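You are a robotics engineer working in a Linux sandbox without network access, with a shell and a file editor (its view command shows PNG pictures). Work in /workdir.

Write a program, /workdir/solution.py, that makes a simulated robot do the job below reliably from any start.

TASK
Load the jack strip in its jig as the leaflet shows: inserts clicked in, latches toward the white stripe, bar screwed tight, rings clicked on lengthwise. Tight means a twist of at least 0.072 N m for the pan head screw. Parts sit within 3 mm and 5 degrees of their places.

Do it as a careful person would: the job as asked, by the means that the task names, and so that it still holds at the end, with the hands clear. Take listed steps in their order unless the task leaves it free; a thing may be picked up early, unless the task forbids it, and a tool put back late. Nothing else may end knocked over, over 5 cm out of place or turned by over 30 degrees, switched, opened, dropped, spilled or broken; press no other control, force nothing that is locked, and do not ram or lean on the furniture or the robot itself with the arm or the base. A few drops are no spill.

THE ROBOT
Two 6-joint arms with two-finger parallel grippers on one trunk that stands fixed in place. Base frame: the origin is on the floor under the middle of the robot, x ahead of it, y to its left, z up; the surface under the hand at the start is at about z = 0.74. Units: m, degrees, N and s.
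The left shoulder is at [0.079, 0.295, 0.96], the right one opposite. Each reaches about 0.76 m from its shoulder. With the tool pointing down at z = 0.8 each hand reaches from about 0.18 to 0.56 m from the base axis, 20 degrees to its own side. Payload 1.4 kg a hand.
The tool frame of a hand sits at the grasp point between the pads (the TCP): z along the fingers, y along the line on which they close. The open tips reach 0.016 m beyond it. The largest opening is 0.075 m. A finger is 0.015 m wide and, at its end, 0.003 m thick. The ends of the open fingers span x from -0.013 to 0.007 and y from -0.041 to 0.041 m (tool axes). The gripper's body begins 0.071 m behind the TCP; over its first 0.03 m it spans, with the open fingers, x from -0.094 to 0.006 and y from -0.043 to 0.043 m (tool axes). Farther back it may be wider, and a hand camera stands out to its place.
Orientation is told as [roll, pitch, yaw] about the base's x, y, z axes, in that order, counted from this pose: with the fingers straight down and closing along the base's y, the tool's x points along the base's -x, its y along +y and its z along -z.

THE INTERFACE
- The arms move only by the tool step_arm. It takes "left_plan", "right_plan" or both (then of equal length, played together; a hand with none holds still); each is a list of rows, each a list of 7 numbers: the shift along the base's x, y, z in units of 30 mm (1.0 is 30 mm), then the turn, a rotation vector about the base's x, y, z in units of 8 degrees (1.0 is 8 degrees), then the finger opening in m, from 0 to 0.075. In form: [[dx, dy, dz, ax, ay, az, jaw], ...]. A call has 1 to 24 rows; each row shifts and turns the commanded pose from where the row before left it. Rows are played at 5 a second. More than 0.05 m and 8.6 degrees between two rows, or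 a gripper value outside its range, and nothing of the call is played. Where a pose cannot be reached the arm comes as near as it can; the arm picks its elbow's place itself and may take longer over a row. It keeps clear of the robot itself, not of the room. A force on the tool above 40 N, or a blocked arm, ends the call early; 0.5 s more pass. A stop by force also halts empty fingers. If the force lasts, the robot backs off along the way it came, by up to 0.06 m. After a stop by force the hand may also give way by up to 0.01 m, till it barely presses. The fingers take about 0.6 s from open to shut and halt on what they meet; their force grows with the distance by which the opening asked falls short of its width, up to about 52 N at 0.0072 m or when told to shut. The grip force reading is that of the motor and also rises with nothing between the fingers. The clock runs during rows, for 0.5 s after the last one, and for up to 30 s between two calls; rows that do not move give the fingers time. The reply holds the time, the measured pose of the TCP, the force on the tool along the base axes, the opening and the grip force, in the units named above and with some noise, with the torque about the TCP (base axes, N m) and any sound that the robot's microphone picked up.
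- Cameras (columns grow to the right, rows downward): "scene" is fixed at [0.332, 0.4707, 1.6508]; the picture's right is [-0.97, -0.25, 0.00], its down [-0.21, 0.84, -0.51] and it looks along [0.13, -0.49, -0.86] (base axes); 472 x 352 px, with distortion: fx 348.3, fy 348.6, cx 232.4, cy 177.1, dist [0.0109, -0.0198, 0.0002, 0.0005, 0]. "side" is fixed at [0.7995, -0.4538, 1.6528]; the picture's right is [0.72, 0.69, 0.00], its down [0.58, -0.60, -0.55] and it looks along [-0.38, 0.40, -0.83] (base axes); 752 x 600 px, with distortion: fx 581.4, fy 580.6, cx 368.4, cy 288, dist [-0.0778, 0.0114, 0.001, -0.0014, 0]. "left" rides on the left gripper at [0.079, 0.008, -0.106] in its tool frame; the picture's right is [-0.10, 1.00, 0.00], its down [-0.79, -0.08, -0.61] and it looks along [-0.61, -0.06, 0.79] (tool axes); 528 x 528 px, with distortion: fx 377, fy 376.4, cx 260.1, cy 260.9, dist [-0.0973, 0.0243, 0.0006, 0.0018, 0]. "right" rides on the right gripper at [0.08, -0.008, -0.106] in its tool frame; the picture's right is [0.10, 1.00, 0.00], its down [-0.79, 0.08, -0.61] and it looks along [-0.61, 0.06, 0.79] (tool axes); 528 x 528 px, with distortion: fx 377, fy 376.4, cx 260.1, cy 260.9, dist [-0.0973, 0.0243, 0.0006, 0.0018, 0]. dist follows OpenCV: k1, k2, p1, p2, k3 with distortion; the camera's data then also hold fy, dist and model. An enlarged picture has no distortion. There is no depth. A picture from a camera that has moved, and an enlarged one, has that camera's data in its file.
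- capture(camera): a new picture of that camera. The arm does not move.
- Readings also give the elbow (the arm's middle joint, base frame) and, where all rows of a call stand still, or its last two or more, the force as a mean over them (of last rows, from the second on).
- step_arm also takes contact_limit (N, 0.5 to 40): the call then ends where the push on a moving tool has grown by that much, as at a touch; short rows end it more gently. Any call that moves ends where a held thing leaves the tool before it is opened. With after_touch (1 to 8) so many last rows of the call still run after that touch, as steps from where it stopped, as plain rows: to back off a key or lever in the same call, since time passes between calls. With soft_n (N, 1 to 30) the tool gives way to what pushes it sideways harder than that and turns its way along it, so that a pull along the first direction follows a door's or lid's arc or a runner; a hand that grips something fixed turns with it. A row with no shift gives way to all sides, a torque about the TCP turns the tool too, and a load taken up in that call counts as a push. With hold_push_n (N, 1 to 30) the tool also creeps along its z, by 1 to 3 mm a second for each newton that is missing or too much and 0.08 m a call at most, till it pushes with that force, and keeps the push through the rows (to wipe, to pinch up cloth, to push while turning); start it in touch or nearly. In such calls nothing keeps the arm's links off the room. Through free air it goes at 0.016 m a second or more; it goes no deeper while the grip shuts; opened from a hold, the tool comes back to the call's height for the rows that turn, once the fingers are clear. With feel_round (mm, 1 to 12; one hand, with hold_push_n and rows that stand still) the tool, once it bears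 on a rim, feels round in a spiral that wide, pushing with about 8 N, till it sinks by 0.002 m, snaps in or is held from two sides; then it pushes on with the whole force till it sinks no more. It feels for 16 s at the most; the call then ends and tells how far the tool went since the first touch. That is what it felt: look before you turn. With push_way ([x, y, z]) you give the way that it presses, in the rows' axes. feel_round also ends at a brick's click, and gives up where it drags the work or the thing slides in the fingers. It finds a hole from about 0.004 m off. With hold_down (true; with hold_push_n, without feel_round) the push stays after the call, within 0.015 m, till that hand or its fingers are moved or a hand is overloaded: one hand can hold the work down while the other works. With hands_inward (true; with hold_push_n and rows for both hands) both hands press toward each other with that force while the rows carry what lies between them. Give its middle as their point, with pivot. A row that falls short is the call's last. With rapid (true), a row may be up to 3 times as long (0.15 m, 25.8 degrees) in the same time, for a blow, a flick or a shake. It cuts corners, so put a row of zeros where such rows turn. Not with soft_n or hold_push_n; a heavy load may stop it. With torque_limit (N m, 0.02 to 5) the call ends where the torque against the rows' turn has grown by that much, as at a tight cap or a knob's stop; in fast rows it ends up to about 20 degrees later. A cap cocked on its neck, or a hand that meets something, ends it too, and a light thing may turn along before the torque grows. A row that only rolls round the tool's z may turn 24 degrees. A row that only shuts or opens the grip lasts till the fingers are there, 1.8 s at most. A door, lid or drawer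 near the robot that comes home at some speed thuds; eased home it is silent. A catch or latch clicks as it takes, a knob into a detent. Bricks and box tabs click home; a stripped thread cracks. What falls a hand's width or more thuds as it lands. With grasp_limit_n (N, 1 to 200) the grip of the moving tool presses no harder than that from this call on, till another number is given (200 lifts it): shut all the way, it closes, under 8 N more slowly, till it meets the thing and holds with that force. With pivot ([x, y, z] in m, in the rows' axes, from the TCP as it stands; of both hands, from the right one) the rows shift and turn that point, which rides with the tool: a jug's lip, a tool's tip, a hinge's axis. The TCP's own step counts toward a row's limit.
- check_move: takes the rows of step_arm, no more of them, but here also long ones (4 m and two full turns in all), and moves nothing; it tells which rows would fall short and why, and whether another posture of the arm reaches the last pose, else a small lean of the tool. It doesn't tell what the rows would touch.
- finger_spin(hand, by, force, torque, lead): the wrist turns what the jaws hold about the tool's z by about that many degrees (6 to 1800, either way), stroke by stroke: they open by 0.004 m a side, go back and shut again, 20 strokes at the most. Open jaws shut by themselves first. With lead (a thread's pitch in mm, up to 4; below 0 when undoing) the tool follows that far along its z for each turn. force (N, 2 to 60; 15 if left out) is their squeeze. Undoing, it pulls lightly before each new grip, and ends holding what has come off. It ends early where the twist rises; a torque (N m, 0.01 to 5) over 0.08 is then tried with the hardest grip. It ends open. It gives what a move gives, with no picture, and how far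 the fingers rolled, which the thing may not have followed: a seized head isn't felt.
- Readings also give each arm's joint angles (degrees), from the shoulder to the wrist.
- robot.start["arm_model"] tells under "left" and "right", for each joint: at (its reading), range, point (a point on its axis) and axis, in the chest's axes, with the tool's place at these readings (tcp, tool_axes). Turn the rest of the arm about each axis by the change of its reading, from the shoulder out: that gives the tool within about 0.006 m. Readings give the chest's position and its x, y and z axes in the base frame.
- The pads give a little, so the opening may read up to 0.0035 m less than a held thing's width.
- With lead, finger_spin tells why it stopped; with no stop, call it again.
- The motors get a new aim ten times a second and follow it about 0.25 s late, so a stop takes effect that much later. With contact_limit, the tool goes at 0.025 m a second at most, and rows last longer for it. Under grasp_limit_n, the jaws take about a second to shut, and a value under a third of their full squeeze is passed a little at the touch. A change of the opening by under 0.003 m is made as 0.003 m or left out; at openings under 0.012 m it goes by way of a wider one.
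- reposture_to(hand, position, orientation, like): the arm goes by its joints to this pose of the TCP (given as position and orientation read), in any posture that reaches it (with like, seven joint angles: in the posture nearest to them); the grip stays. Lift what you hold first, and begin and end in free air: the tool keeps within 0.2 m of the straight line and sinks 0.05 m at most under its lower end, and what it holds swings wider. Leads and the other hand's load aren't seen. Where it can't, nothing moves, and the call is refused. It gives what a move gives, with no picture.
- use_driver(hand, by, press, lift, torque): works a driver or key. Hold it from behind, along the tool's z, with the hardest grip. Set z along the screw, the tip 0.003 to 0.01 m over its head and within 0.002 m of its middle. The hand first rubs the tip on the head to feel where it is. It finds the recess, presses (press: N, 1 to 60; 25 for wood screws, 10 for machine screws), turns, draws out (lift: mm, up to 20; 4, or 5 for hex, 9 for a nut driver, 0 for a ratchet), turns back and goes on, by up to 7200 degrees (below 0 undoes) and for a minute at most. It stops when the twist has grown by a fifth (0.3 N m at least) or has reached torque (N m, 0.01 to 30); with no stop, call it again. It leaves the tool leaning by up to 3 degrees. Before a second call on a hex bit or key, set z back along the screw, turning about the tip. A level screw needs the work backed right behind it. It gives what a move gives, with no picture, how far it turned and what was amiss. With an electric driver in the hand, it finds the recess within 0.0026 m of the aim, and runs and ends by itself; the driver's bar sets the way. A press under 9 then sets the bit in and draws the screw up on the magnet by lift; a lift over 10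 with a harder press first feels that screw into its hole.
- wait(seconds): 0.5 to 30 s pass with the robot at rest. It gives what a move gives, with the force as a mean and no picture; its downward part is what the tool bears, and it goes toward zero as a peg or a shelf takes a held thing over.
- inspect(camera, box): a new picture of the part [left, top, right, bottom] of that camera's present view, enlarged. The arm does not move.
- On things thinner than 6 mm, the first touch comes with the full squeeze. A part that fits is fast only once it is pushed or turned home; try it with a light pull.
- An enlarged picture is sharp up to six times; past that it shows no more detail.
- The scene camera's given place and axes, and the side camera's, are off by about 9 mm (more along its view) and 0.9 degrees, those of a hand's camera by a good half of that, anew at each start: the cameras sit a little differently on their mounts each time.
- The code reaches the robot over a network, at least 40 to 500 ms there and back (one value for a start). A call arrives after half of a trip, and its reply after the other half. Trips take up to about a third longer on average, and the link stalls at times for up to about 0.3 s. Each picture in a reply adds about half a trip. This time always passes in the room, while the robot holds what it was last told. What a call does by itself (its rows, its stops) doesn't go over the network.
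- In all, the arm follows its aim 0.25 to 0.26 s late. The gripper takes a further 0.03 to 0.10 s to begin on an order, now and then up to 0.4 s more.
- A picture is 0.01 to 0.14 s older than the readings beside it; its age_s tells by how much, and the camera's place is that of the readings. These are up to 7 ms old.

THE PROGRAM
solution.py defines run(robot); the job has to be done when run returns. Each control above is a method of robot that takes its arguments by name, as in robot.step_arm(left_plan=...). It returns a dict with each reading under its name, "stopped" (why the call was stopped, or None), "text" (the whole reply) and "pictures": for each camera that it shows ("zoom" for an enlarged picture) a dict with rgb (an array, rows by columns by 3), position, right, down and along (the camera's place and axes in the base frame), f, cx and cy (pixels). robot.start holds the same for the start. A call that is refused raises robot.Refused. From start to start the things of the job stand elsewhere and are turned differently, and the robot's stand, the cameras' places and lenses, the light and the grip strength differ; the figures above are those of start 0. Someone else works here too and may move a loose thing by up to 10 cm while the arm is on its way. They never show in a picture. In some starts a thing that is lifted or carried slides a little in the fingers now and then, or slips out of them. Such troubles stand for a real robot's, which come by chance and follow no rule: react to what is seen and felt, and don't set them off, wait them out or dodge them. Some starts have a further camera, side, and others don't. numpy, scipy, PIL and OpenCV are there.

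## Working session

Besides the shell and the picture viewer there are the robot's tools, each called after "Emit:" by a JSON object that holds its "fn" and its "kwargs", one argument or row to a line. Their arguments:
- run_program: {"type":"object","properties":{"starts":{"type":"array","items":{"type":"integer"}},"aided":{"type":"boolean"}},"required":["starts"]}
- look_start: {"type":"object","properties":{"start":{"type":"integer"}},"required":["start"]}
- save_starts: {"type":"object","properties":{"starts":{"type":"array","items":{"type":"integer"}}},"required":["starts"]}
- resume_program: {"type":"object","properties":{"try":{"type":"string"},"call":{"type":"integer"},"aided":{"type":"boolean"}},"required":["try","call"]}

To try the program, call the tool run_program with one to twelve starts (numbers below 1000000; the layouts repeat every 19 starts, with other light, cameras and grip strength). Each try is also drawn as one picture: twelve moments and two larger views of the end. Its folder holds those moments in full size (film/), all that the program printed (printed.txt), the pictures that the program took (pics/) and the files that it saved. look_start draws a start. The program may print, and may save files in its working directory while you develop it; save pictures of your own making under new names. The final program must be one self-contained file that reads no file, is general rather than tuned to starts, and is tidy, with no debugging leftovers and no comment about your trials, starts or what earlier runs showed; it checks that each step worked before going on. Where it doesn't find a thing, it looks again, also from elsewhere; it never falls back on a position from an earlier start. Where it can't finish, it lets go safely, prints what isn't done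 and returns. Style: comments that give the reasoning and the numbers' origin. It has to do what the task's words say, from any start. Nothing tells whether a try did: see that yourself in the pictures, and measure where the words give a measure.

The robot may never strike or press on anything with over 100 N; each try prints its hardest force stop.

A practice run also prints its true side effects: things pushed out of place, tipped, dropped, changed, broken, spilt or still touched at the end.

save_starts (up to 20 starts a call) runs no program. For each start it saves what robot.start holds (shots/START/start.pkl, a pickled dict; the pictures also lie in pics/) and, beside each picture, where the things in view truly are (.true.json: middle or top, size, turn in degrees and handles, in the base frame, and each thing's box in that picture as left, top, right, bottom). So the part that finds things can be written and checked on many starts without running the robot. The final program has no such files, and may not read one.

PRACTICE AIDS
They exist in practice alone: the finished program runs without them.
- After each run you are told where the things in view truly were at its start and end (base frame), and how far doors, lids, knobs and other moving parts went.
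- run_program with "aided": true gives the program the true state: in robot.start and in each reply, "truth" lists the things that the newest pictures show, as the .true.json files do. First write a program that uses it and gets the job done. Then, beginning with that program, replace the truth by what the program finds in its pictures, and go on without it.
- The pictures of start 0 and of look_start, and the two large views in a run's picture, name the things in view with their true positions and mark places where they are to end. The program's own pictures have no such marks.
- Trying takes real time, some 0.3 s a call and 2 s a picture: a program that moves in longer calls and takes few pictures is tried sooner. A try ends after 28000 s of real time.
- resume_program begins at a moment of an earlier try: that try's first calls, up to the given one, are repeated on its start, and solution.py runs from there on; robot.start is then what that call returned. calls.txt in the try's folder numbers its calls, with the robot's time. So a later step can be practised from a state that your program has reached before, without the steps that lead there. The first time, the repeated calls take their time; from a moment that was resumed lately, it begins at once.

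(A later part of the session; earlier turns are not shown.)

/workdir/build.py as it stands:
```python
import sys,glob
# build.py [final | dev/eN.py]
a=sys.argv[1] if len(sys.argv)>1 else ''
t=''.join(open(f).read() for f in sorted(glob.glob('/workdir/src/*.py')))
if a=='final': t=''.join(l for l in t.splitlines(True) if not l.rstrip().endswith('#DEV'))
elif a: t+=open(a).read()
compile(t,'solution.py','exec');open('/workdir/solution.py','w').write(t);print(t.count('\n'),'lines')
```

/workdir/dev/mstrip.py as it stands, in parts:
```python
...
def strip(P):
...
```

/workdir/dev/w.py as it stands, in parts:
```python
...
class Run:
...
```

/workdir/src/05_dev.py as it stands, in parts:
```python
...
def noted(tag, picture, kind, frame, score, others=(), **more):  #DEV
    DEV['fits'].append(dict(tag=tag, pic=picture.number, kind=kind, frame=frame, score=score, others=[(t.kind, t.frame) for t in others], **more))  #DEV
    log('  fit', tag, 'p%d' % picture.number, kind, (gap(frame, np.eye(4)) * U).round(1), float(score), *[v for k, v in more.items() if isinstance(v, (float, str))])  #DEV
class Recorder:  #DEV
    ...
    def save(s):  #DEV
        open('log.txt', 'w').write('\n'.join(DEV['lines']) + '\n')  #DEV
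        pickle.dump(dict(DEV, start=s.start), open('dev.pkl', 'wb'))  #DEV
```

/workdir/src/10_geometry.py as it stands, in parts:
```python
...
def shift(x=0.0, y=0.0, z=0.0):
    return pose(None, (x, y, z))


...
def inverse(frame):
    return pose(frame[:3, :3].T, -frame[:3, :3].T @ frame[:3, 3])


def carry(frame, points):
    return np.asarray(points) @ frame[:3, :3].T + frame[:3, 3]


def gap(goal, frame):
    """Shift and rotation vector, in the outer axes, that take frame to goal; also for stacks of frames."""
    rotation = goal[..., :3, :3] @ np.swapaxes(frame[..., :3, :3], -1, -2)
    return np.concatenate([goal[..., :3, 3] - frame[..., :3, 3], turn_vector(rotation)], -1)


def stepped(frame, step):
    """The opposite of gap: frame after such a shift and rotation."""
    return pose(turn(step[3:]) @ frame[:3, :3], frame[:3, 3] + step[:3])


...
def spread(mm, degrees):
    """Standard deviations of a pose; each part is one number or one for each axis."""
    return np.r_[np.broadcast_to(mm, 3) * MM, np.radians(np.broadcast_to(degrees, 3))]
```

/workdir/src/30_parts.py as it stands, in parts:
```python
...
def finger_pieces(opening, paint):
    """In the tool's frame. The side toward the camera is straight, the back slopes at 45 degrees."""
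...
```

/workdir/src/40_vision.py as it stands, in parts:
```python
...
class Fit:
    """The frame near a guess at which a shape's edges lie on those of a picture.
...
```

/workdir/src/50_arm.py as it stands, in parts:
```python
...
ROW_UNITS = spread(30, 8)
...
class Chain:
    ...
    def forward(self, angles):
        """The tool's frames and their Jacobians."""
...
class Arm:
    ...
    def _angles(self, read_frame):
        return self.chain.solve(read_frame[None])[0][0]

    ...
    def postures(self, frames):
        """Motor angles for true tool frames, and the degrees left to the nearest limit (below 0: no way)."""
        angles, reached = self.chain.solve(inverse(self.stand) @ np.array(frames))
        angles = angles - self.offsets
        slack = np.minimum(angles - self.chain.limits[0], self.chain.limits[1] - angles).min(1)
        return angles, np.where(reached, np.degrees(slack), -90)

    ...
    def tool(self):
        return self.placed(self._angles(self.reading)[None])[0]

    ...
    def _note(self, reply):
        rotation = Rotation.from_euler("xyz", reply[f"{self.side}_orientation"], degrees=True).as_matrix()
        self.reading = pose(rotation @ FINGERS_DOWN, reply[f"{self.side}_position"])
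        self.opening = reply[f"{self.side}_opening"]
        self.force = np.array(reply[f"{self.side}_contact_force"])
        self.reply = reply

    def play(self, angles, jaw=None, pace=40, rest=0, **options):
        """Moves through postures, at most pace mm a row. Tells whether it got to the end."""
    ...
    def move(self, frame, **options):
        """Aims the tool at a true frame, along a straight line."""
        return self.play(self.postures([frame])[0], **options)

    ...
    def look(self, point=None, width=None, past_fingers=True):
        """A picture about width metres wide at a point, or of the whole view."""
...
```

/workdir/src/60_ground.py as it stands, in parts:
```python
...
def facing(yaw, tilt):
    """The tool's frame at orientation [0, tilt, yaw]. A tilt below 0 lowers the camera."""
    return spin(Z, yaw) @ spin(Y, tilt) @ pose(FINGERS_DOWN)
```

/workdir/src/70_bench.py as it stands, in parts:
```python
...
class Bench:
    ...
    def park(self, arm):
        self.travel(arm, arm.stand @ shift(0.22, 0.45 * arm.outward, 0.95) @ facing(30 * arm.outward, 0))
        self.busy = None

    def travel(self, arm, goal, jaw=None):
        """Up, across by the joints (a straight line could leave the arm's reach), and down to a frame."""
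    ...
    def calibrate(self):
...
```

View /workdir/start0/pics/000_side.png

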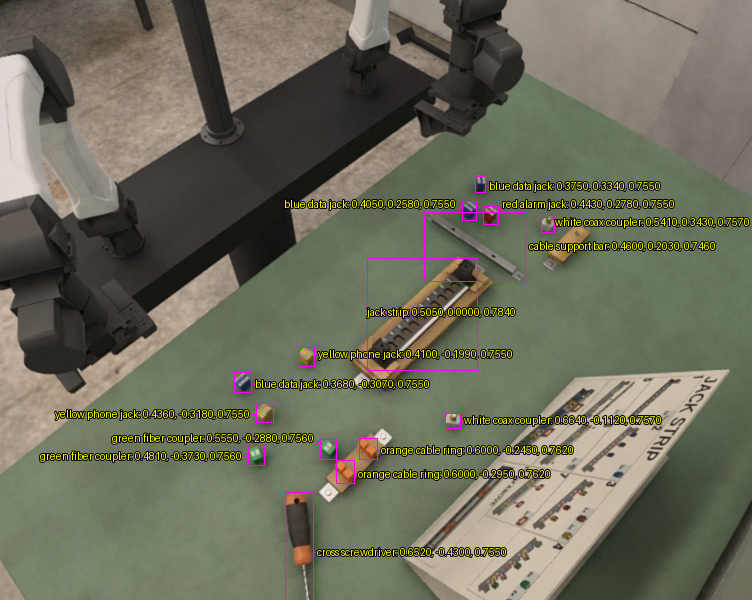

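```bash
cd /workdir && grep ' mv ' runs/008_start27/log.txt | cut -c1-200 | head -50; cat dev/e2.py; ls runs/004_start1 runs/007_start25; cat dev/reach.py
```

```text
   2.7 c1   mv l 10 [218.5 449.6 181.1] lag [-1.5 -0.4 -0.9 -0.1  0.3 -0.3] F [3.1 1.4 1.4] T [-0.02, 0.0, -0.04] jaw 75.00 0.10   
   5.3 c2   mv r 9 [ 220.4 -449.5  181.8] lag [ 0.4  0.5 -0.2 -0.   0.4  0.3] F [-0.4  1.1 -0.7] T [0.04, -0.01, 0.05] jaw 75.00 0.10   
   8.1 c3   mv l 10 [299.9 498.6 112.5] lag [-0.1 -1.4  0.5 -0.3 -0.   0.3] F [-2.5 -2.2 -0.1] T [-0.04, -0.03, 0.05] jaw 75.00 0.00   
  14.2 c5   mv l 28 [371.   22.5 197.8] lag [10.4 18.1 -3.5  0.9  1.   0. ] F [-5.7  5.4 -3.7] T [-0.09, -0.01, -0.06] jaw 75.00 0.00   
  15.7 c6   mv l 28 [360.1   5.  200. ] lag [-0.5  0.6 -1.3  0.   0.4 -0.2] F [-1.8  2.4 -1. ] T [0.0, 0.06, -0.07] jaw 75.00 0.10   
  23.4 c9   mv l 26 [ -1.   58.2 106.5] lag [-1.   0.1  1.   0.3 -0.   0.1] F [-10.2   4.8  -1.9] T [0.02, -0.1, 0.04] jaw 75.00 0.10   
  24.5 c10   mv l 26 [ -0.6  58.  106.9] lag [-0.6 -0.1  1.4  0.3 -0.1  0.1] F [-6.7  2.4 -0.7] T [0.0, -0.05, 0.04] jaw 75.00 0.00   
  29.0 c12   mv l 14 [-63.3  62.8 166.1] lag [-0.6 -0.  -1.4 -0.2  0.7 -0.4] F [ 5.3 -2.3  1.2] T [0.01, 0.05, -0.04] jaw 75.00 0.10   
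  34.5 c14   mv l 18 [-16.5  78.1 111.1] lag [-0.7 -1.   0.6 -0.3 -0.4 -0.3] F [-7.4  3.7 -1.1] T [-0.07, -0.05, -0.06] jaw 75.00 0.10   
  39.5 c16   mv l 17 [ -1.   78.3 127.2] lag [-1.6  0.2 -2.7  0.5 -0.1 -0.4] F [ 4.2 -1.5 -0.5] T [0.05, 0.01, -0.01] jaw 75.00 0.10   
  45.8 c18   mv l 29 [-264.8  446.3  176.1] lag [12.9 -4.8  1.4 -0.7 -0.4  2.5] F [ 2.3  1.4 -0.4] T [-0.02, -0.01, 0.01] jaw 75.00 0.10   
  47.5 c19   mv l 29 [-277.7  449.3  174.7] lag [-0.2 -1.7  0.2 -0.2 -0.1  0.2] F [3.6 2.  0.5] T [-0.02, -0.02, 0.02] jaw 75.00 0.00   
  50.2 c20   mv r 10 [ 299.6 -499.   110.8] lag [-0.4  1.  -1.2  0.1 -0.1 -0.2] F [-3.3  1.  -0.9] T [0.02, -0.01, -0.03] jaw 75.00 0.00   
  56.3 c22   mv r 28 [374.4 -18.8 189.4] lag [  7.9 -19.2  -5.1  -1.3   1.3  -0.1] F [ 1.3  1.2 -0.4] T [0.04, 0.04, 0.06] jaw 75.00 0.10   
  57.9 c23   mv r 28 [366.1  -0.3 195.7] lag [-0.4 -0.7  1.2  0.1  0.3  0.2] F [-3.5 -3.7 -1.9] T [0.03, 0.01, 0.02] jaw 75.00 0.00   
  65.2 c26   mv r 24 [ -3.2 -34.  103.3] lag [ 2.8  0.3  0.6  0.2 -0.8 -0.3] F [-6.1 -2.9 -1.1] T [-0.01, -0.09, -0.04] jaw 75.00 0.00   
  69.7 c28   mv r 14 [-58.9 -58.2 159.6] lag [-1.   0.1 -1.7 -0.1  0.3  0.4] F [5.4 2.8 0.9] T [0.02, 0.02, 0.04] jaw 75.00 0.00   
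  75.1 c30   mv r 18 [-10.  -77.6 104.2] lag [ 0.4  0.6  1.3  0.4 -0.1  0.6] F [-4.7 -2.2 -0.5] T [0.04, -0.04, 0.06] jaw 75.00 0.10   
  79.9 c32   mv r 16 [  4.2 -57.  123.7] lag [ 0.7 -0.   0.9 -0.2 -0.3  0.3] F [-6.7 -4.  -1.5] T [-0.06, -0.06, 0.03] jaw 75.00 0.10   
  83.7 c34   mv r 11 [-46.7 -71.4 210.6] lag [-0.6 -2.  -3.5 -0.6  0.4 -0.6] F [7.2 3.4 1.6] T [-0.06, 0.02, -0.02] jaw 75.00 0.10   
  90.2 c36   mv r 38 [-121.  -230.7  162.4] lag [ 14.2  23.5  16.2  -0.8  26.3 -29.4] F [5.6 0.3 0.3] T [-0.12, 0.09, -0.07] jaw 75.00 0.10   
  93.7 c37   mv r 38 [-134.3 -254.9  141.9] lag [-0.2 -1.  -1.3 -0.4  0.5 -0.1] F [1.3 1.  0.9] T [-0.05, 0.02, -0.06] jaw 75.00 0.00   
  97.7 c39   mv r 11 [  -6.3 -160.6  180.9] lag [-0.4  0.4 -0.1  0.3 -0.3  0.5] F [-5.3 -1.  -1.2] T [0.05, -0.07, 0.03] jaw 75.00 0.00   
 102.7 c41   mv r 16 [-94.4 -89.5 181.9] lag [ 0.2 -0.1  0.7  0.4 -0.1  0.5] F [-4.1 -3.7 -2.5] T [0.08, 0.02, 0.04] jaw 75.00 0.10   
 107.7 c43   mv r 16 [  15.2 -165.6   96.3] lag [-0.6 -1.6 -0.9 -0.2  0.1 -0.3] F [1.7 0.4 1. ] T [-0.01, 0.06, -0.02] jaw 75.00 0.00   
 113.7 c45   mv r 21 [-117.7  -73.2  200. ] lag [-0.2  0.3 -2.6 -0.   0.5  0.2] F [ 2.   1.3 -1.4] T [0.06, 0.03, 0.03] jaw 75.00 0.10   
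 117.8 c47   mv r 12 [-157.  -101.8  265.3] lag [ 0.1 -0.2 -1.  -0.3  0.  -0.3] F [2.7 0.4 3.4] T [-0.04, -0.01, -0.04] jaw 75.00 0.00   
 123.3 c49   mv r 19 [-34.1 -98.6 122.8] lag [-0.4 -0.   0.8 -0.3 -0.  -0.4] F [1.  0.3 0.8] T [0.0, -0.01, -0.01] jaw 75.00 0.10   
 128.7 c51   mv r 18 [-179.3  -85.6  217.4] lag [-1.2 -1.7 -1.5 -0.3  0.4  0.5] F [4.1 2.3 2. ] T [-0.02, 0.06, 0.06] jaw 75.00 0.10   
 132.5 c53   mv r 10 [-167.4 -112.   173.5] lag [-0.4 -1.3 -1.7 -0.6  0.1 -0. ] F [2.5 2.6 0.8] T [-0.08, 0.04, -0.05] jaw 75.00 0.10   
 139.0 c55   mv r 25 [ -7.  -23.   93.1] lag [-0.7 -1.4 -2.5 -0.5 -0.2  0.4] F [-3.8 -1.6 -1.5] T [-0.05, -0.04, 0.01] jaw 75.00 0.10   
 139.9 c56   mv r 25 [ -6.3 -22.6  93.8] lag [ 0.1 -1.  -1.7 -0.4 -0.4  0.4] F [-5.  -1.4 -1.6] T [-0.02, -0.05, 0.03] jaw 75.00 0.10   
 145.9 c58   mv r 21 [ -58.2 -182.6  169.7] lag [-0.4  0.9 -2.5 -0.2  0.4 -0.1] F [4.  2.5 0.7] T [0.05, 0.07, -0.04] jaw 75.00 0.10   
 152.7 c60   mv r 42 [-149.6  -95.9  198.3] lag [  0.6 -59.4 -18.4  -6.    1.8  60.8] F [-5.5 -4.3 -2.7] T [0.04, -0.02, 0.01] jaw 75.00 0.10   
 157.0 c61   mv r 42 [-148.2  -38.6  214.5] lag [-0.1  0.8 -0.1  0.3  0.3  0.4] F [-3.3 -2.9 -2.5] T [0.0, -0.02, 0.05] jaw 75.00 0.10   
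 163.5 c63   mv r 28 [-161.3 -109.6  198.2] lag [-1.6  0.8 -3.  -0.2  1.  -2.1] F [4.7 4.4 2.1] T [-0.09, 0.05, -0.07] jaw 75.00 0.00   
 165.0 c64   mv r 28 [-160.7 -110.8  199.2] lag [-1.  -0.4 -1.9 -0.4  0.2 -0.3] F [2.3 2.1 0.9] T [-0.04, 0.01, -0.02] jaw 75.00 0.10   
 168.5 c66   mv r 8 [-156.1 -128.8  120.8] lag [ 0.1 -1.5 -0.9 -0.2 -0.3 -0.5] F [-0.9  1.   2.2] T [-0.05, 0.04, -0.04] jaw 75.00 0.10   
 172.8 c68   mv r 12 [ -45.3 -248.7  172.7] lag [ 0.2 -0.8 -0.6 -0.4 -0.  -0.2] F [-2.8  0.  -1.5] T [-0.02, -0.07, -0.01] jaw 75.00 0.10   
 179.6 c70   mv r 25 [-226.6 -108.7  243.6] lag [-0.9  1.3 -1.7 -0.   0.5  0.2] F [0.9 2.7 2.6] T [0.03, 0.03, 0.04] jaw 75.00 0.00   
 180.5 c71   mv r 25 [-226.6 -108.7  243.5] lag [-0.9  1.3 -1.8 -0.   0.5  0.2] F [1.9 2.9 1.4] T [0.05, 0.03, 0.07] jaw 75.00 0.10   
 184.7 c73   mv r 13 [-245.4 -179.5  198.9] lag [-0.5 -0.5 -1.5 -0.4  0.  -0.3] F [1.4 2.1 1.8] T [-0.04, 0.02, -0.04] jaw 75.00 0.00   
 189.6 c75   mv r 16 [-256.7   32.6  175.8] lag [-1.4  0.3 -1.4 -0.7  0.5  0.3] F [-0.2 -1.5 -0.2] T [-0.04, 0.08, 0.02] jaw 75.00 0.00   
 194.8 c77   mv r 18 [ -31.1 -101.6  205.7] lag [-0.4  0.7  0.5 -0.3 -0.5 -0.2] F [-8.8 -3.9 -3.9] T [-0.03, -0.01, -0.02] jaw 75.00 0.10   
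 201.5 c79   mv r 25 [-264.4 -455.2  175. ] lag [-0.   1.4 -2.2  0.3  0.3  0.1] F [ 3.2 -2.5 -0.2] T [0.03, 0.05, -0.02] jaw 75.00 0.00   
 202.4 c80   mv r 25 [-264.4 -455.2  175. ] lag [-0.   1.4 -2.2  0.3  0.3  0.1] F [ 1.6 -0.7  0.4] T [0.01, 0.01, 0.01] jaw 75.00 0.00   
 207.9 c81   mv l 25 [-55.9  82.4 228.1] lag [-0.5 -0.7  1.4 -0.3 -0.1 -0.1] F [-6.7  3.7 -2.5] T [-0.02, -0.03, -0.02] jaw 75.00 0.10   
 208.9 c82   mv l 25 [-55.9  82.4 228.1] lag [-0.5 -0.7  1.4 -0.3 -0.1 -0.1] F [-6.9  3.8 -3.3] T [-0.04, -0.06, -0.03] jaw 75.00 0.10   
 215.5 c84   mv l 28 [ 15.6 207.8 134.9] lag [-1.6 -0.6  2.1  1.1  0.5  1.3] F [-9.4  0.1 -1.7] T [0.05, -0.05, -0.01] jaw 75.00 0.10   
 217.0 c85   mv l 28 [ 17.  208.7 134.4] lag [-0.3  0.4  1.5  0.5  0.1  0.4] F [-3.6 -0.2 -0.2] T [0.05, -0.01, 0.01] jaw 75.00 0.10   
def run(robot):
    D=Dev(robot);rng=np.random.default_rng(1)
    try:
        for h,sg in(('left',1),('right',-1)):
            D.jgo(h,[0.27,0.42*sg,0.95],eul([0,0,0]))
        for h,sg in(('left',1),('right',-1)):
            D.jgo(h,[0.30,0.50*sg,0.86],eul([0,10,0]))
            for j in(0.075,0.05,0.03,0.016,0.0):
                D.go(h,D.cmd[h][0],jaw=j,still=4)
                D.box(h,[0,0,527,527],'fing');D.box(h,[110,140,410,440],'fing')
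            D.go(h,[0.35,0.3*sg,0.93],eul([0,-20,0]),jaw=0.075)
            if h=='left':
                D.jgo(h,[0.50,0.0,1.03],eul([0,-55,-15]));D.box(h,[120,0,380,260],'leaf')
                D.jgo(h,[0.42,0.1,0.95],eul([0,-20,0]))
            n=0
            yaws=np.r_[np.linspace(-100,90,12),np.linspace(80,-95,10)]
            for yaw in yaws:
                for k in range(200):
                    X=[.505,sg*rng.uniform(-.03,.1),.77];e=[rng.uniform(-15,15),rng.uniform(-30,10),yaw*sg];d=rng.uniform(.2,.3)
                    R=eul(e);C=R@D.cam[h][1];ray=np.array([0,-.2,1]);ray/=np.linalg.norm(ray)
                    p=np.array(X)-d*C@ray-R@D.cam[h][0]
                    q,er=D.ch[h].ik(p,R)
                    if p[2]>0.865 and er<1e-3 and q[2]>0.5 and not (np.abs(q[:,None]-D.ch[h].rng)<0.06).any():break
                else: continue
                D.jgo(h,p,R,quiet=True);D.zoom(h,X,0.2,'strip')
            D.jgo(h,[.505,.03*sg,.87],eul([0,-20,-90*sg]))
            D.go(h,[.505,.03*sg,.82])
            for ax in range(3):
                for st in(.5,.5,.5,.5,-.5,-.5,-.5,-.5,-1,-1,2):
                    p=D.cmd[h][0].copy();p[ax]+=st/1000
                    D.go(h,p,still=0,quiet=(h=='right'))
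                    if h=='left' and ax<2: D.box(h,[110,20,410,320],'small')
            D.go(h,[.505,.03*sg,.88])
            D.jgo(h,[0.27,0.42*sg,0.95],eul([0,0,0]))
    finally: D.save()
runs/004_start1:
calls.txt
film
film.png
log.pkl
pics
printed.txt
solution.py

runs/007_start25:
calls.txt
dev.pkl
film
film.png
ground.png
log.txt
pics
printed.txt
solution.py
from kin import *
st=pickle.load(open('../shots/0/start.pkl','rb'))
c=Chain(st,'left')
np.set_printoptions(precision=1,suppress=True,linewidth=150)
print(c.fk(np.radians([29.8,30,94.5,38.9,99.5,28.2]))[0]*1000)
for e in ([0,0,0],[0,-15,0],[0,-25,0],[0,0,90],[0,-10,90],[0,-20,90],[0,0,-90],[0,-20,-90],[0,0,135]):
  print(e)
  for p in ([.505,.115,.82],[.505,.066,.80],[.505,0.01,.80],[.505,-0.01,.80],[.505,-0.01,.84],[.505,-0.066,.80],[.6,.31,.76],[.6,.36,.80],[.664,.112,.765]):
    q,err=c.ik(np.array(p),eul(e)); print('   ',p,np.degrees(q),round(err*1000,1))
```

View /workdir/runs/007_start25/ground.png

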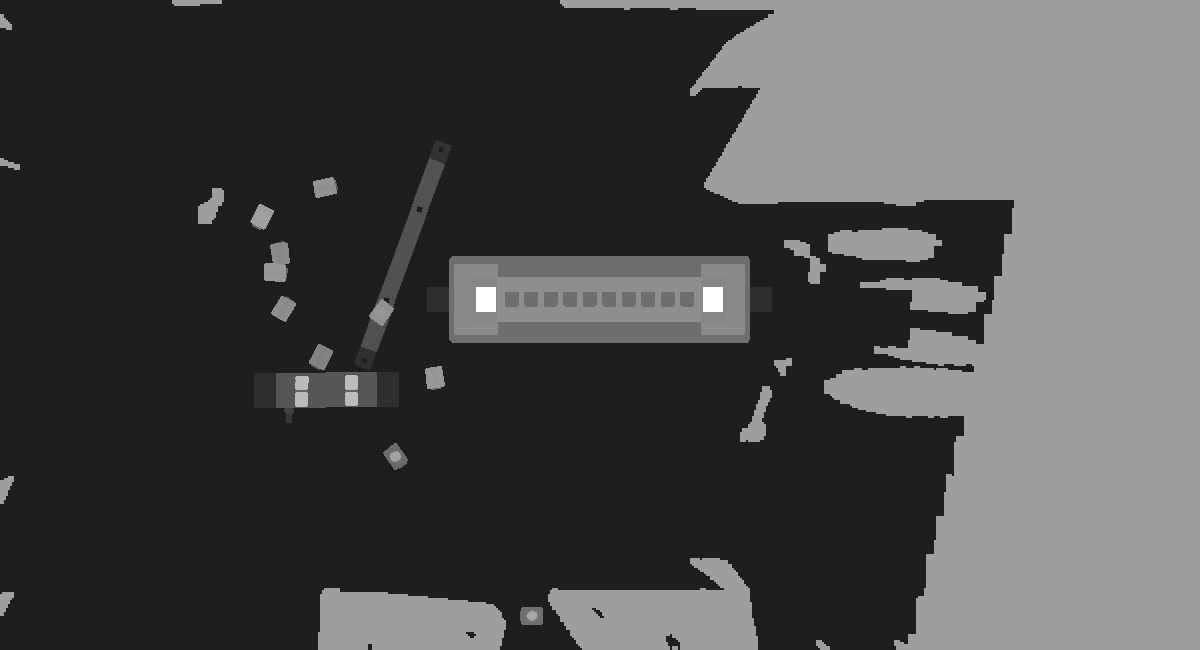

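```bash
cd /workdir && cat > dev/e7.py <<'EOF'
def run(robot):
    robot=Recorder(robot);rng=np.random.default_rng(0)
    try:
        b=Bench(robot);b.park(b.arms[1]);b.arms=b.arms[:1];b.calibrate();a=b.arms[0]
        def see(tag,p=None,w=.12):
            pic=a.look(a.tool[:3,3]*[1,1,0] if p is None else p,w);f=Fit(pic,b.strip.shape,np.eye(4),spread(3,.5),reaches=(20,8,3));noted(tag,pic,'strip',f.frame,f.score);return inverse(f.frame)@a.tool
        G=shift(0,.04,.04)@facing(-90,-20)
        b.travel(a,G,jaw=.02)
        for name,amp,per,n in(('none',0,1,1),('wait',0,1,10),('a1p1',1,1,10),('a2p1',2,1,12),('a1p2',1,2,8),('a1.5p2',1.5,2,11)):
            L=[];T=[]
            for k in range(7):
                g=shift(*rng.uniform(-.002,.002,3))@G;q=a.postures([g])[0][0]
                A=np.radians([.45,.45,.6,1,1,1])*amp
                seq=[q+A*(-1)**i*(1-i/n) for i in range(n) for _ in range(per)]+[q]
                a.play(np.array(seq));t=see(name);L.append(np.r_[gap(a.tool,g)*U,np.degrees(a._angles(a.reading)-q)]);T.append(gap(t,g)*U)
            print(name,'lag',np.mean(L,0),np.std(L,0),'\n   true',np.mean(T,0),np.std(T,0))
        for tilt,yaw,jaw,x in((0,90,0,-.016),(-20,-90,0,-.016),(-40,-90,0,-.016),(-20,-90,.03,0)):
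            G=shift(x,.06,.03)@facing(yaw,tilt);b.travel(a,G,jaw=jaw);a.move(shift(z=-.008)@G,rest=2)
            ok=a.move(shift(z=-.026)@G,pace=1,contact_limit=5);t=see('touch')
            P=np.vstack([p.points for p in finger_pieces(a.opening,'black')])
            print('touch',tilt,ok,t[:3,3]*1e3,'lowest',carry(t,P)[:,2].min()*1e3,a.force,a.reply['stopped'])
            a.move(a.aim,rest=3);t=see('touch');print('  after',carry(t,P)[:,2].min()*1e3,a.force)
            a.move(shift(z=-.004)@a.aim,pace=1,rest=3);t=see('touch');print('  pushed',carry(t,P)[:,2].min()*1e3,a.force,gap(a.tool,a.aim)*U)
            a.move(G);print('  back',gap(a.tool,G)*U)
    finally: robot.save()
EOF
python3 build.py dev/e7.py
```

```text
1148 lines
```

Emit:
{"fn": "run_program", "kwargs": {
  "starts": [25,27]
}}

```text
start 25: the program ran to its end; ended at 264 s after 141 calls; force stops 0; side effects: none; picture: runs/009_start25/film.png
truly, at the start (base frame, m): cable support bar middle [0.559, 0.192, 0.746], turned -20.0 degrees; blue data jack middle [0.55, 0.316, 0.755], turned -82.0 degrees; yellow phone jack middle [0.584, -0.161, 0.755], turned -83.0 degrees; white coax coupler middle [0.399, 0.301, 0.757], turned -111.0 degrees; blue data jack middle [0.395, -0.273, 0.755], turned 11.0 degrees; green fiber coupler middle [0.425, -0.336, 0.756], turned -117.0 degrees; red alarm jack middle [0.45, 0.278, 0.755], turned 63.0 degrees; blue data jack middle [0.501, 0.316, 0.755], turned -121.0 degrees; white coax coupler middle [0.663, -0.201, 0.757], turned -53.0 degrees; yellow phone jack middle [0.482, -0.323, 0.755], turned -1.0 degrees; green fiber coupler middle [0.519, -0.217, 0.756], turned -127.0 degrees; pan head screw middle [0.6, 0.36, 0.757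], turned -90.0 degrees; orange cable ring middle [0.6, -0.245, 0.762], turned 0.0 degrees; pan head screw middle [0.6, 0.31, 0.757], turned -90.0 degrees; orange cable ring middle [0.6, -0.295, 0.762], turned 0.0 degrees; cross screwdriver middle [0.489, -0.413, 0.755], turned -15.0 degrees
truly, at the end (base frame, m): cable support bar middle [0.559, 0.192, 0.746], turned -20.0 degrees; blue data jack middle [0.55, 0.316, 0.755], turned -82.0 degrees; yellow phone jack middle [0.584, -0.161, 0.755], turned -83.0 degrees; white coax coupler middle [0.399, 0.301, 0.757], turned -111.0 degrees; blue data jack middle [0.395, -0.273, 0.755], turned 11.0 degrees; green fiber coupler middle [0.425, -0.336, 0.756], turned -117.0 degrees; red alarm jack middle [0.45, 0.278, 0.755], turned 63.0 degrees; blue data jack middle [0.501, 0.316, 0.755], turned -121.0 degrees; white coax coupler middle [0.663, -0.201, 0.757], turned -53.0 degrees; yellow phone jack middle [0.482, -0.323, 0.755], turned -1.0 degrees; green fiber coupler middle [0.519, -0.217, 0.756], turned -127.0 degrees; pan head screw middle [0.6, 0.36, 0.757], turned -90.0 degrees; orange cable ring middle [0.6, -0.245, 0.762], turned 0.0 degrees; pan head screw middle [0.6, 0.31, 0.757], turned -90.0 degrees; orange cable ring middle [0.6, -0.295, 0.762], turned 0.0 degrees; jack strip middle [0.505, 0.0, 0.784], turned -90.0 degrees
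  0.07  0.25 -0.28  0.34 -0.18  0.23  0.29] [1.3  1.34 1.57 0.11 0.22 0.08 0.08 0.18 0.63 0.27 0.1  0.13] 
   true [-0.87 -0.43  1.07  0.17 -0.02  0.15] [1.65 1.53 1.84 0.12 0.25 0.07]
a2p1 lag [-2.46 -1.53  0.34  0.12 -0.01  0.18  0.33 -0.44  0.75 -0.41  0.19  0.51] [0.97 0.99 1.39 0.13 0.13 0.11 0.11 0.18 0.46 0.35 0.07 0.2 ] 
   true [-2.05 -0.91  0.57  0.18  0.1   0.3 ] [1.12 1.33 1.69 0.15 0.16 0.15]
a1p2 lag [-2.97 -1.62 -1.32  0.12  0.03  0.39  0.37 -0.47  1.2  -0.87  0.22  0.77] [0.86 0.59 1.12 0.12 0.13 0.07 0.06 0.23 0.47 0.28 0.07 0.08] 
   true [-2.92 -1.22 -1.19  0.19  0.14  0.43] [0.88 1.2  1.25 0.14 0.14 0.09]
a1.5p2 lag [-2.8  -1.32 -0.87  0.04 -0.01  0.37  0.31 -0.58  1.3  -0.92  0.16  0.7 ] [0.97 0.86 1.33 0.12 0.11 0.12 0.09 0.25 0.57 0.37 0.09 0.18] 
   true [-2.45 -0.9  -0.47  0.09  0.04  0.48] [1.08 1.39 1.58 0.13 0.14 0.1 ]
touch 0 False [-19.76  59.91  22.1 ] lowest 9.279892426978677 [-5.3  3.2  0.5] stopped in row 5 (left hand): the force on the tool changed by as much as was asked; the commanded pose now lies on the row's line, as far along as the tool got
  after 9.297501199715546 [-2.7  1.9  0.2]
  pushed 6.886883109635931 [-0.3 -1.3  2. ] [-0.84  1.63  1.5  -0.02  0.13  0.1 ]
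  back [ 1.63  0.13 -0.78  0.12  0.06  0.39]
touch -20 False [-16.28  60.61  24.85] lowest 10.593166667042663 [-3.2  1.1 -0.3] stopped in row 2 (left hand): the force on the tool changed by as much as was asked; the commanded pose now lies on the row's line, as far along as the tool got
  after 9.338295149652351 [ 4.1 -1.2 -0.2]
  pushed 6.366637567538623 [ 2.1 -0.9  0.1] [-0.82  0.31  0.47  0.02 -0.34 -0.17]
  back [ 1.59  0.68 -0.16 -0.13  0.05 -0.12]
touch -40 False [-15.36  63.09  16.93] lowest 2.941943995409828 [-0.3  0.   1.5] stopped in row 10 (left hand): the force on the tool changed by as much as was asked; the commanded pose now lies on the row's line, as far along as the tool got
  after 2.934393035411086 [ 4.  -0.5  0.8]
  pushed 2.927834536035021 [4.3 0.5 6.7] [-1.68 -1.34  4.27 -0.44 -0.38  0.05]
  back [-1.37 -2.86 -2.22 -0.43 -0.36 -0.46]
touch -20 False [-1.31 59.99 22.22] lowest 7.9500718483526445 [ 1.1 -0.1 -0.7] stopped in row 4 (left hand): the force on the tool changed by as much as was asked; the commanded pose now lies on the row's line, as far along as the tool got
  after 8.209063509903874 [ 3.  -1.7  0.2]
  pushed 6.0862567422533385 [0.1 0.4 2.2] [-0.06 -1.04  2.13  0.42 -0.43  0.25]
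  back [ 1.87 -0.03 -0.51  0.24 -0.24  0.07]

start 27: the program ran to its end; ended at 283 s after 141 calls; force stops 0; side effects: none; picture: runs/009_start27/film.png
truly, at the start (base frame, m): cable support bar middle [0.528, 0.209, 0.746], turned -7.0 degrees; blue data jack middle [0.366, 0.177, 0.755], turned -77.0 degrees; yellow phone jack middle [0.597, -0.125, 0.755], turned -57.0 degrees; white coax coupler middle [0.533, 0.35, 0.757], turned -103.0 degrees; blue data jack middle [0.355, -0.296, 0.755], turned 16.0 degrees; green fiber coupler middle [0.441, -0.35, 0.756], turned -95.0 degrees; red alarm jack middle [0.548, 0.313, 0.755], turned 88.0 degrees; blue data jack middle [0.358, 0.279, 0.755], turned -91.0 degrees; white coax coupler middle [0.41, -0.109, 0.757], turned -56.0 degrees; yellow phone jack middle [0.509, -0.242, 0.755], turned 4.0 degrees; green fiber coupler middle [0.548, -0.247, 0.756], turned -76.0 degrees; pan head screw middle [0.6, 0.36, 0.757], turned -90.0 degrees; orange cable ring middle [0.6, -0.245, 0.762], turned 0.0 degrees; pan head screw middle [0.6, 0.31, 0.757], turned -90.0 degrees; orange cable ring middle [0.6, -0.295, 0.762], turned 0.0 degrees; cross screwdriver middle [0.675, -0.417, 0.755], turned 8.0 degrees
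truly, at the end (base frame, m): cable support bar middle [0.528, 0.209, 0.746], turned -7.0 degrees; blue data jack middle [0.366, 0.177, 0.755], turned -77.0 degrees; yellow phone jack middle [0.597, -0.125, 0.755], turned -57.0 degrees; white coax coupler middle [0.533, 0.35, 0.757], turned -103.0 degrees; blue data jack middle [0.355, -0.296, 0.755], turned 16.0 degrees; green fiber coupler middle [0.441, -0.35, 0.756], turned -95.0 degrees; red alarm jack middle [0.548, 0.313, 0.755], turned 88.0 degrees; blue data jack middle [0.358, 0.279, 0.755], turned -91.0 degrees; white coax coupler middle [0.41, -0.109, 0.757], turned -56.0 degrees; yellow phone jack middle [0.509, -0.242, 0.755], turned 4.0 degrees; green fiber coupler middle [0.548, -0.247, 0.756], turned -76.0 degrees; pan head screw middle [0.6, 0.36, 0.757], turned -90.0 degrees; orange cable ring middle [0.6, -0.245, 0.762], turned 0.0 degrees; pan head screw middle [0.6, 0.31, 0.757], turned -90.0 degrees; orange cable ring middle [0.6, -0.295, 0.762], turned 0.0 degrees; jack strip middle [0.505, 0.0, 0.784], turned -90.0 degrees
03  0.06 -0.04  0.17 -0.26  0.32 -0.03  0.02  0.13] [0.8  0.44 0.86 0.13 0.12 0.07 0.07 0.16 0.37 0.19 0.14 0.07] 
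   true [-0.77  1.7  -0.26 -0.33  0.13  0.11] [0.85 0.68 1.08 0.14 0.11 0.07]
a2p1 lag [-3.41 -0.53  0.12  0.07  0.22 -0.03  0.23 -0.57  1.05 -0.31 -0.01  0.21] [0.71 0.42 1.3  0.13 0.17 0.06 0.03 0.26 0.41 0.25 0.1  0.07] 
   true [-2.87  1.78 -0.87 -0.18  0.27  0.1 ] [0.61 0.81 1.61 0.23 0.17 0.08]
a1p2 lag [-4.34 -0.94  0.5   0.1   0.25  0.09  0.32 -0.76  1.31 -0.41  0.03  0.43] [0.52 0.43 0.78 0.13 0.05 0.11 0.07 0.06 0.15 0.09 0.12 0.14] 
   true [-3.83  1.3  -0.7  -0.16  0.32  0.2 ] [0.58 0.5  0.88 0.24 0.07 0.14]
a1.5p2 lag [-3.46 -1.55  1.51  0.04  0.16  0.05  0.34 -0.61  0.81 -0.15  0.02  0.41] [0.54 0.66 1.21 0.14 0.11 0.1  0.03 0.14 0.39 0.24 0.14 0.1 ] 
   true [-2.91  0.58  0.76 -0.15  0.16  0.16] [0.74 0.7  1.39 0.2  0.13 0.11]
touch 0 False [-22.05  61.6   18.26] lowest 5.436759582538326 [ 1.1 -0.4 -0.6] stopped in row 9 (left hand): the force on the tool changed by as much as was asked; the commanded pose now lies on the row's line, as far along as the tool got
  after 5.470758207540246 [-0.8  0.5  0. ]
  pushed 4.871015700690371 [-0.8 -0.1  2.8] [-0.4   1.13  3.1   0.18  0.06  0.24]
  back [-0.54 -0.3  -0.93  0.01 -0.01  0.2 ]
touch -20 False [-14.94  62.58  17.66] lowest 3.3778665277594544 [-0.3  1.2  1.3] stopped in row 11 (left hand): the force on the tool changed by as much as was asked; the commanded pose now lies on the row's line, as far along as the tool got
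  after 3.3952306802702803 [0.6 0.7 1.1]
  pushed 3.3649858062099955 [0.8 1.7 5.5] [-0.29 -2.5   3.86 -0.06  0.01 -0.06]
  back [ 0.72 -0.66 -2.62 -0.32 -0.1  -0.15]
touch -40 False [-16.88  62.3   16.74] lowest 2.771902753107361 [-0.6 -0.7  0.7] stopped in row 9 (left hand): the force on the tool changed by as much as was asked; the commanded pose now lies on the row's line, as far along as the tool got
  after 2.7207361666594947 [ 4.5 -1.5  0.1]
  pushed 2.6649634370651527 [0.  0.3 4.3] [-1.25 -2.54  4.04 -0.71  0.03 -0.12]
  back [ 0.06 -0.28 -2.14 -0.26  0.1   0.04]
touch -20 False [-1.45 60.61 22.04] lowest 7.626556325610746 [2.  0.1 0.5] stopped in row 3 (left hand): the force on the tool changed by as much as was asked; the commanded pose now lies on the row's line, as far along as the tool got
  after 8.18172329785981 [-3.4  2.4 -0.6]
  pushed 6.248606833632866 [0.7 0.3 1. ] [ 0.01 -1.72  2.53  0.17 -0.15 -0.05]
  back [ 0.71 -0.05 -2.35 -0.24 -0.2  -0.12]
```

```bash
cd /workdir && head -6 runs/009_start25/printed.txt runs/009_start27/printed.txt; cat > dev/k1.py <<'EOF'
from w import *
class Rb: pass
R=Run(sys.argv[1]);rb=Rb();rb.start=R.D['start'];h=sys.argv[4] if len(sys.argv)>4 else 'left';a=Arm(rb,h);c=a.reading
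for i,(n,k,r) in enumerate(R.D['calls']):
    if n!='step_arm' or h+'_plan' not in k: continue
    for row in k[h+'_plan']: c=stepped(c,np.array(row[:6])*ROW_UNITS)
    a._note(r);q=a._angles(a.reading);J=a.chain.forward(q[None])[1][0];tau=-J.T@np.r_[a.force,r[h+'_ft_torque']]
    if int(sys.argv[2])<=i<int(sys.argv[3]):print(i,len(k[h+'_plan']),'cmd-q',np.degrees(a._angles(c)-q),'tau',tau)
EOF
cd dev; python3 k1.py 009_start27 18 100
```

```text
==> runs/009_start25/printed.txt <==
none lag [-0.42 -0.19  0.62  0.18 -0.14  0.44  0.13 -0.25  0.33 -0.27  0.32  0.54] [0.81 0.56 1.88 0.14 0.26 0.1  0.03 0.3  0.25 0.2  0.02 0.13] 
   true [-0.05  0.8   1.11  0.23 -0.06  0.56] [1.08 0.64 2.38 0.17 0.3  0.11]
wait lag [-0.6  -0.45 -0.51  0.17 -0.15  0.34  0.16 -0.21  0.51 -0.49  0.3   0.48] [1.   0.43 1.3  0.13 0.22 0.07 0.02 0.19 0.22 0.18 0.01 0.08] 
   true [-0.22  0.01 -0.3   0.24 -0.05  0.45] [1.11 0.67 1.66 0.16 0.26 0.01]
a1p1 lag [-1.25 -1.13  0.78  0.14 -0.12  0.07  0.25 -0.28  0.34 -0.18  0.23  0.29] [1.3  1.34 1.57 0.11 0.22 0.08 0.08 0.18 0.63 0.27 0.1  0.13] 
   true [-0.87 -0.43  1.07  0.17 -0.02  0.15] [1.65 1.53 1.84 0.12 0.25 0.07]

==> runs/009_start27/printed.txt <==
none lag [-1.26 -0.11  1.01  0.09  0.19  0.15  0.08 -0.15  0.04  0.25  0.02  0.24] [1.06 0.58 1.56 0.15 0.28 0.09 0.04 0.2  0.16 0.19 0.02 0.11] 
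   true [-0.32  2.7   0.21 -0.25  0.27  0.35] [1.34 0.96 1.88 0.23 0.28 0.11]
wait lag [-0.91 -0.35  1.05  0.07  0.14  0.09  0.08 -0.07 -0.12  0.29  0.02  0.19] [0.48 0.51 1.46 0.12 0.21 0.06 0.04 0.25 0.2  0.23 0.01 0.08] 
   true [-0.13  2.03  0.12 -0.3   0.24  0.23] [0.64 0.76 1.9  0.1  0.23 0.01]
a1p1 lag [-1.53 -0.82  0.78  0.03  0.06 -0.04  0.17 -0.26  0.32 -0.03  0.02  0.13] [0.8  0.44 0.86 0.13 0.12 0.07 0.07 0.16 0.37 0.19 0.14 0.07] 
   true [-0.77  1.7  -0.26 -0.33  0.13  0.11] [0.85 0.68 1.08 0.14 0.11 0.07]
18 17 cmd-q [ 0.1   0.29 -0.15 -0.22 -0.08 -0.17] tau [ 0.01  1.06  1.15  0.7  -0.01  0.08]
19 2 cmd-q [ 0.13  0.29 -0.25 -0.34 -0.07 -0.17] tau [-0.89 -1.11 -2.92 -2.7   0.29 -0.51]
21 2 cmd-q [ 0.03 -0.05 -0.28 -0.32 -0.09 -0.16] tau [ 0.59  0.92  2.05  1.76 -0.21  0.26]
23 2 cmd-q [ 0.06  0.44 -0.4   0.24 -0.06 -0.22] tau [-0.09 -0.96 -1.67 -1.34  0.02 -0.25]
25 2 cmd-q [ 0.02  0.27 -0.22 -0.05 -0.12 -0.18] tau [ 0.05 -0.32 -0.76 -0.68 -0.01 -0.1 ]
27 2 cmd-q [ 0.15  0.24 -0.25  0.2  -0.    0.09] tau [-0.13 -0.85 -2.19 -1.99  0.01 -0.28]
29 2 cmd-q [ 0.06 -0.16 -0.12 -0.25 -0.04 -0.07] tau [ 0.15 -0.41 -0.1   0.12 -0.06  0.01]
31 2 cmd-q [ 0.14  0.14  0.09 -0.18 -0.04  0.11] tau [-0.28 -1.41 -3.05 -2.62  0.06 -0.42]
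33 11 cmd-q [ 0.1  -0.1  -0.14 -0.14 -0.02  0.11] tau [ 0.39  0.21  1.67  1.75 -0.15  0.29]
35 11 cmd-q [ 0.04  0.36 -0.3   0.22 -0.06  0.05] tau [ 0.33 -0.78 -1.81 -1.59 -0.13 -0.21]
37 11 cmd-q [ 0.02  0.38 -0.27  0.15 -0.04 -0.15] tau [-0.11 -0.8  -1.88 -1.67  0.06 -0.29]
39 11 cmd-q [ 0.08  0.27 -0.11 -0.3  -0.04  0.02] tau [-0.04  0.12 -0.07 -0.17  0.06 -0.04]
41 11 cmd-q [ 0.12  0.16  0.01 -0.29 -0.06 -0.05] tau [-0.09  0.39  0.05 -0.19  0.   -0.04]
43 11 cmd-q [ 0.08 -0.2  -0.03  0.01 -0.11 -0.15] tau [ 0.08  0.64  1.68  1.53 -0.02  0.23]
45 11 cmd-q [ 0.14 -0.12  0.33 -0.57 -0.03  0.04] tau [ 0.09  0.02  0.73  0.82 -0.04  0.13]
47 11 cmd-q [ 0.02  0.34 -0.82  0.36 -0.06 -0.04] tau [ 0.18 -0.42 -0.01  0.24 -0.1   0.11]
49 11 cmd-q [-0.07  0.33 -0.73  0.38 -0.23  0.03] tau [ 0.24  0.79  1.26  0.97 -0.07  0.18]
51 11 cmd-q [ 0.05  0.25 -0.72  0.25  0.13  0.2 ] tau [ 0.2   1.02  1.66  1.24 -0.06  0.22]
53 11 cmd-q [ 0.07  0.05  0.16 -0.03  0.12  0.01] tau [-0.21  0.58  0.35  0.07  0.07  0.01]
55 11 cmd-q [-0.1   0.24 -0.33  0.09 -0.26 -0.1 ] tau [ 0.42  0.93  1.37  0.99 -0.14  0.17]
57 11 cmd-q [-0.08  0.59 -1.06  0.53 -0.16 -0.09] tau [-0.33 -1.41 -2.24 -1.73  0.06 -0.26]
59 11 cmd-q [-0.04  0.32 -0.22  0.   -0.19  0.03] tau [-0.32  0.99  1.07  0.65  0.13  0.07]
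61 16 cmd-q [-0.09  0.72 -1.08  0.48 -0.2  -0.03] tau [ 0.67  0.06  0.21  0.19 -0.18  0.06]
63 16 cmd-q [-0.06  0.56 -0.78  0.12  0.05 -0.22] tau [ 0.14  0.87  0.65  0.21 -0.    0.02]
65 16 cmd-q [-0.1   0.44 -1.31  0.53 -0.04  0.  ] tau [-0.    0.97  2.24  1.92 -0.03  0.31]
67 16 cmd-q [-0.04  0.27 -0.94  0.31 -0.02  0.06] tau [ 0.41 -0.41 -0.06  0.18 -0.15  0.03]
69 16 cmd-q [-0.1   0.46 -1.13  0.35 -0.06 -0.1 ] tau [ 0.28  1.26  1.93  1.41 -0.07  0.2 ]
71 16 cmd-q [-0.02  0.88 -1.56  0.8   0.16 -0.06] tau [-0.24 -0.9  -1.41 -1.05  0.08 -0.15]
73 16 cmd-q [-0.15  1.06 -1.82  0.9  -0.21 -0.08] tau [-0.21  0.87  1.58  1.24  0.08  0.2 ]
75 17 cmd-q [-0.16  0.69 -1.42  0.58 -0.28 -0.3 ] tau [-0.39 -0.42  0.17  0.42  0.09  0.03]
77 17 cmd-q [-0.25  0.89 -1.82  0.71 -0.12 -0.17] tau [ 0.78  1.01  2.79  2.55 -0.27  0.41]
79 17 cmd-q [-0.13  0.96 -1.5   0.6   0.08 -0.06] tau [ 0.54  0.83  1.28  0.93 -0.18  0.17]
81 17 cmd-q [-0.19  0.72 -1.39  0.5  -0.14 -0.32] tau [ 0.85  0.66  1.47  1.26 -0.31  0.25]
83 17 cmd-q [-0.27  0.91 -1.78  0.84 -0.23 -0.53] tau [ 0.34  0.66  1.73  1.51 -0.15  0.25]
85 17 cmd-q [-0.15  0.8  -1.57  0.61 -0.03 -0.2 ] tau [ 0.1   0.46  1.57  1.47 -0.07  0.22]
87 17 cmd-q [-0.11  0.76 -1.3   0.54  0.11 -0.39] tau [ 0.35  1.16  1.39  0.89 -0.13  0.15]
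89 23 cmd-q [-0.14  0.81 -1.18  0.33  0.02 -0.12] tau [ 0.52  1.35  1.93  1.39 -0.11  0.23]
91 23 cmd-q [-0.21  0.73 -1.54  0.68 -0.29 -0.35] tau [ 0.24  0.58  1.79  1.65 -0.08  0.27]
93 23 cmd-q [-0.17  0.66 -1.28  0.52 -0.08 -0.42] tau [ 0.11 -1.38 -1.57 -0.95 -0.06 -0.11]
95 23 cmd-q [-0.18  0.52 -0.57  0.04  0.11 -0.36] tau [-0.31 -1.72 -2.89 -2.27  0.08 -0.34]
97 23 cmd-q [-0.19  0.43 -0.44  0.01 -0.01 -0.28] tau [-0.66 -1.05 -2.26 -1.9   0.2  -0.28]
99 23 cmd-q [-0.2   0.73 -1.31  0.56 -0.24 -0.28] tau [ 0.07 -0.92 -1.43 -1.07 -0.08 -0.14]
```

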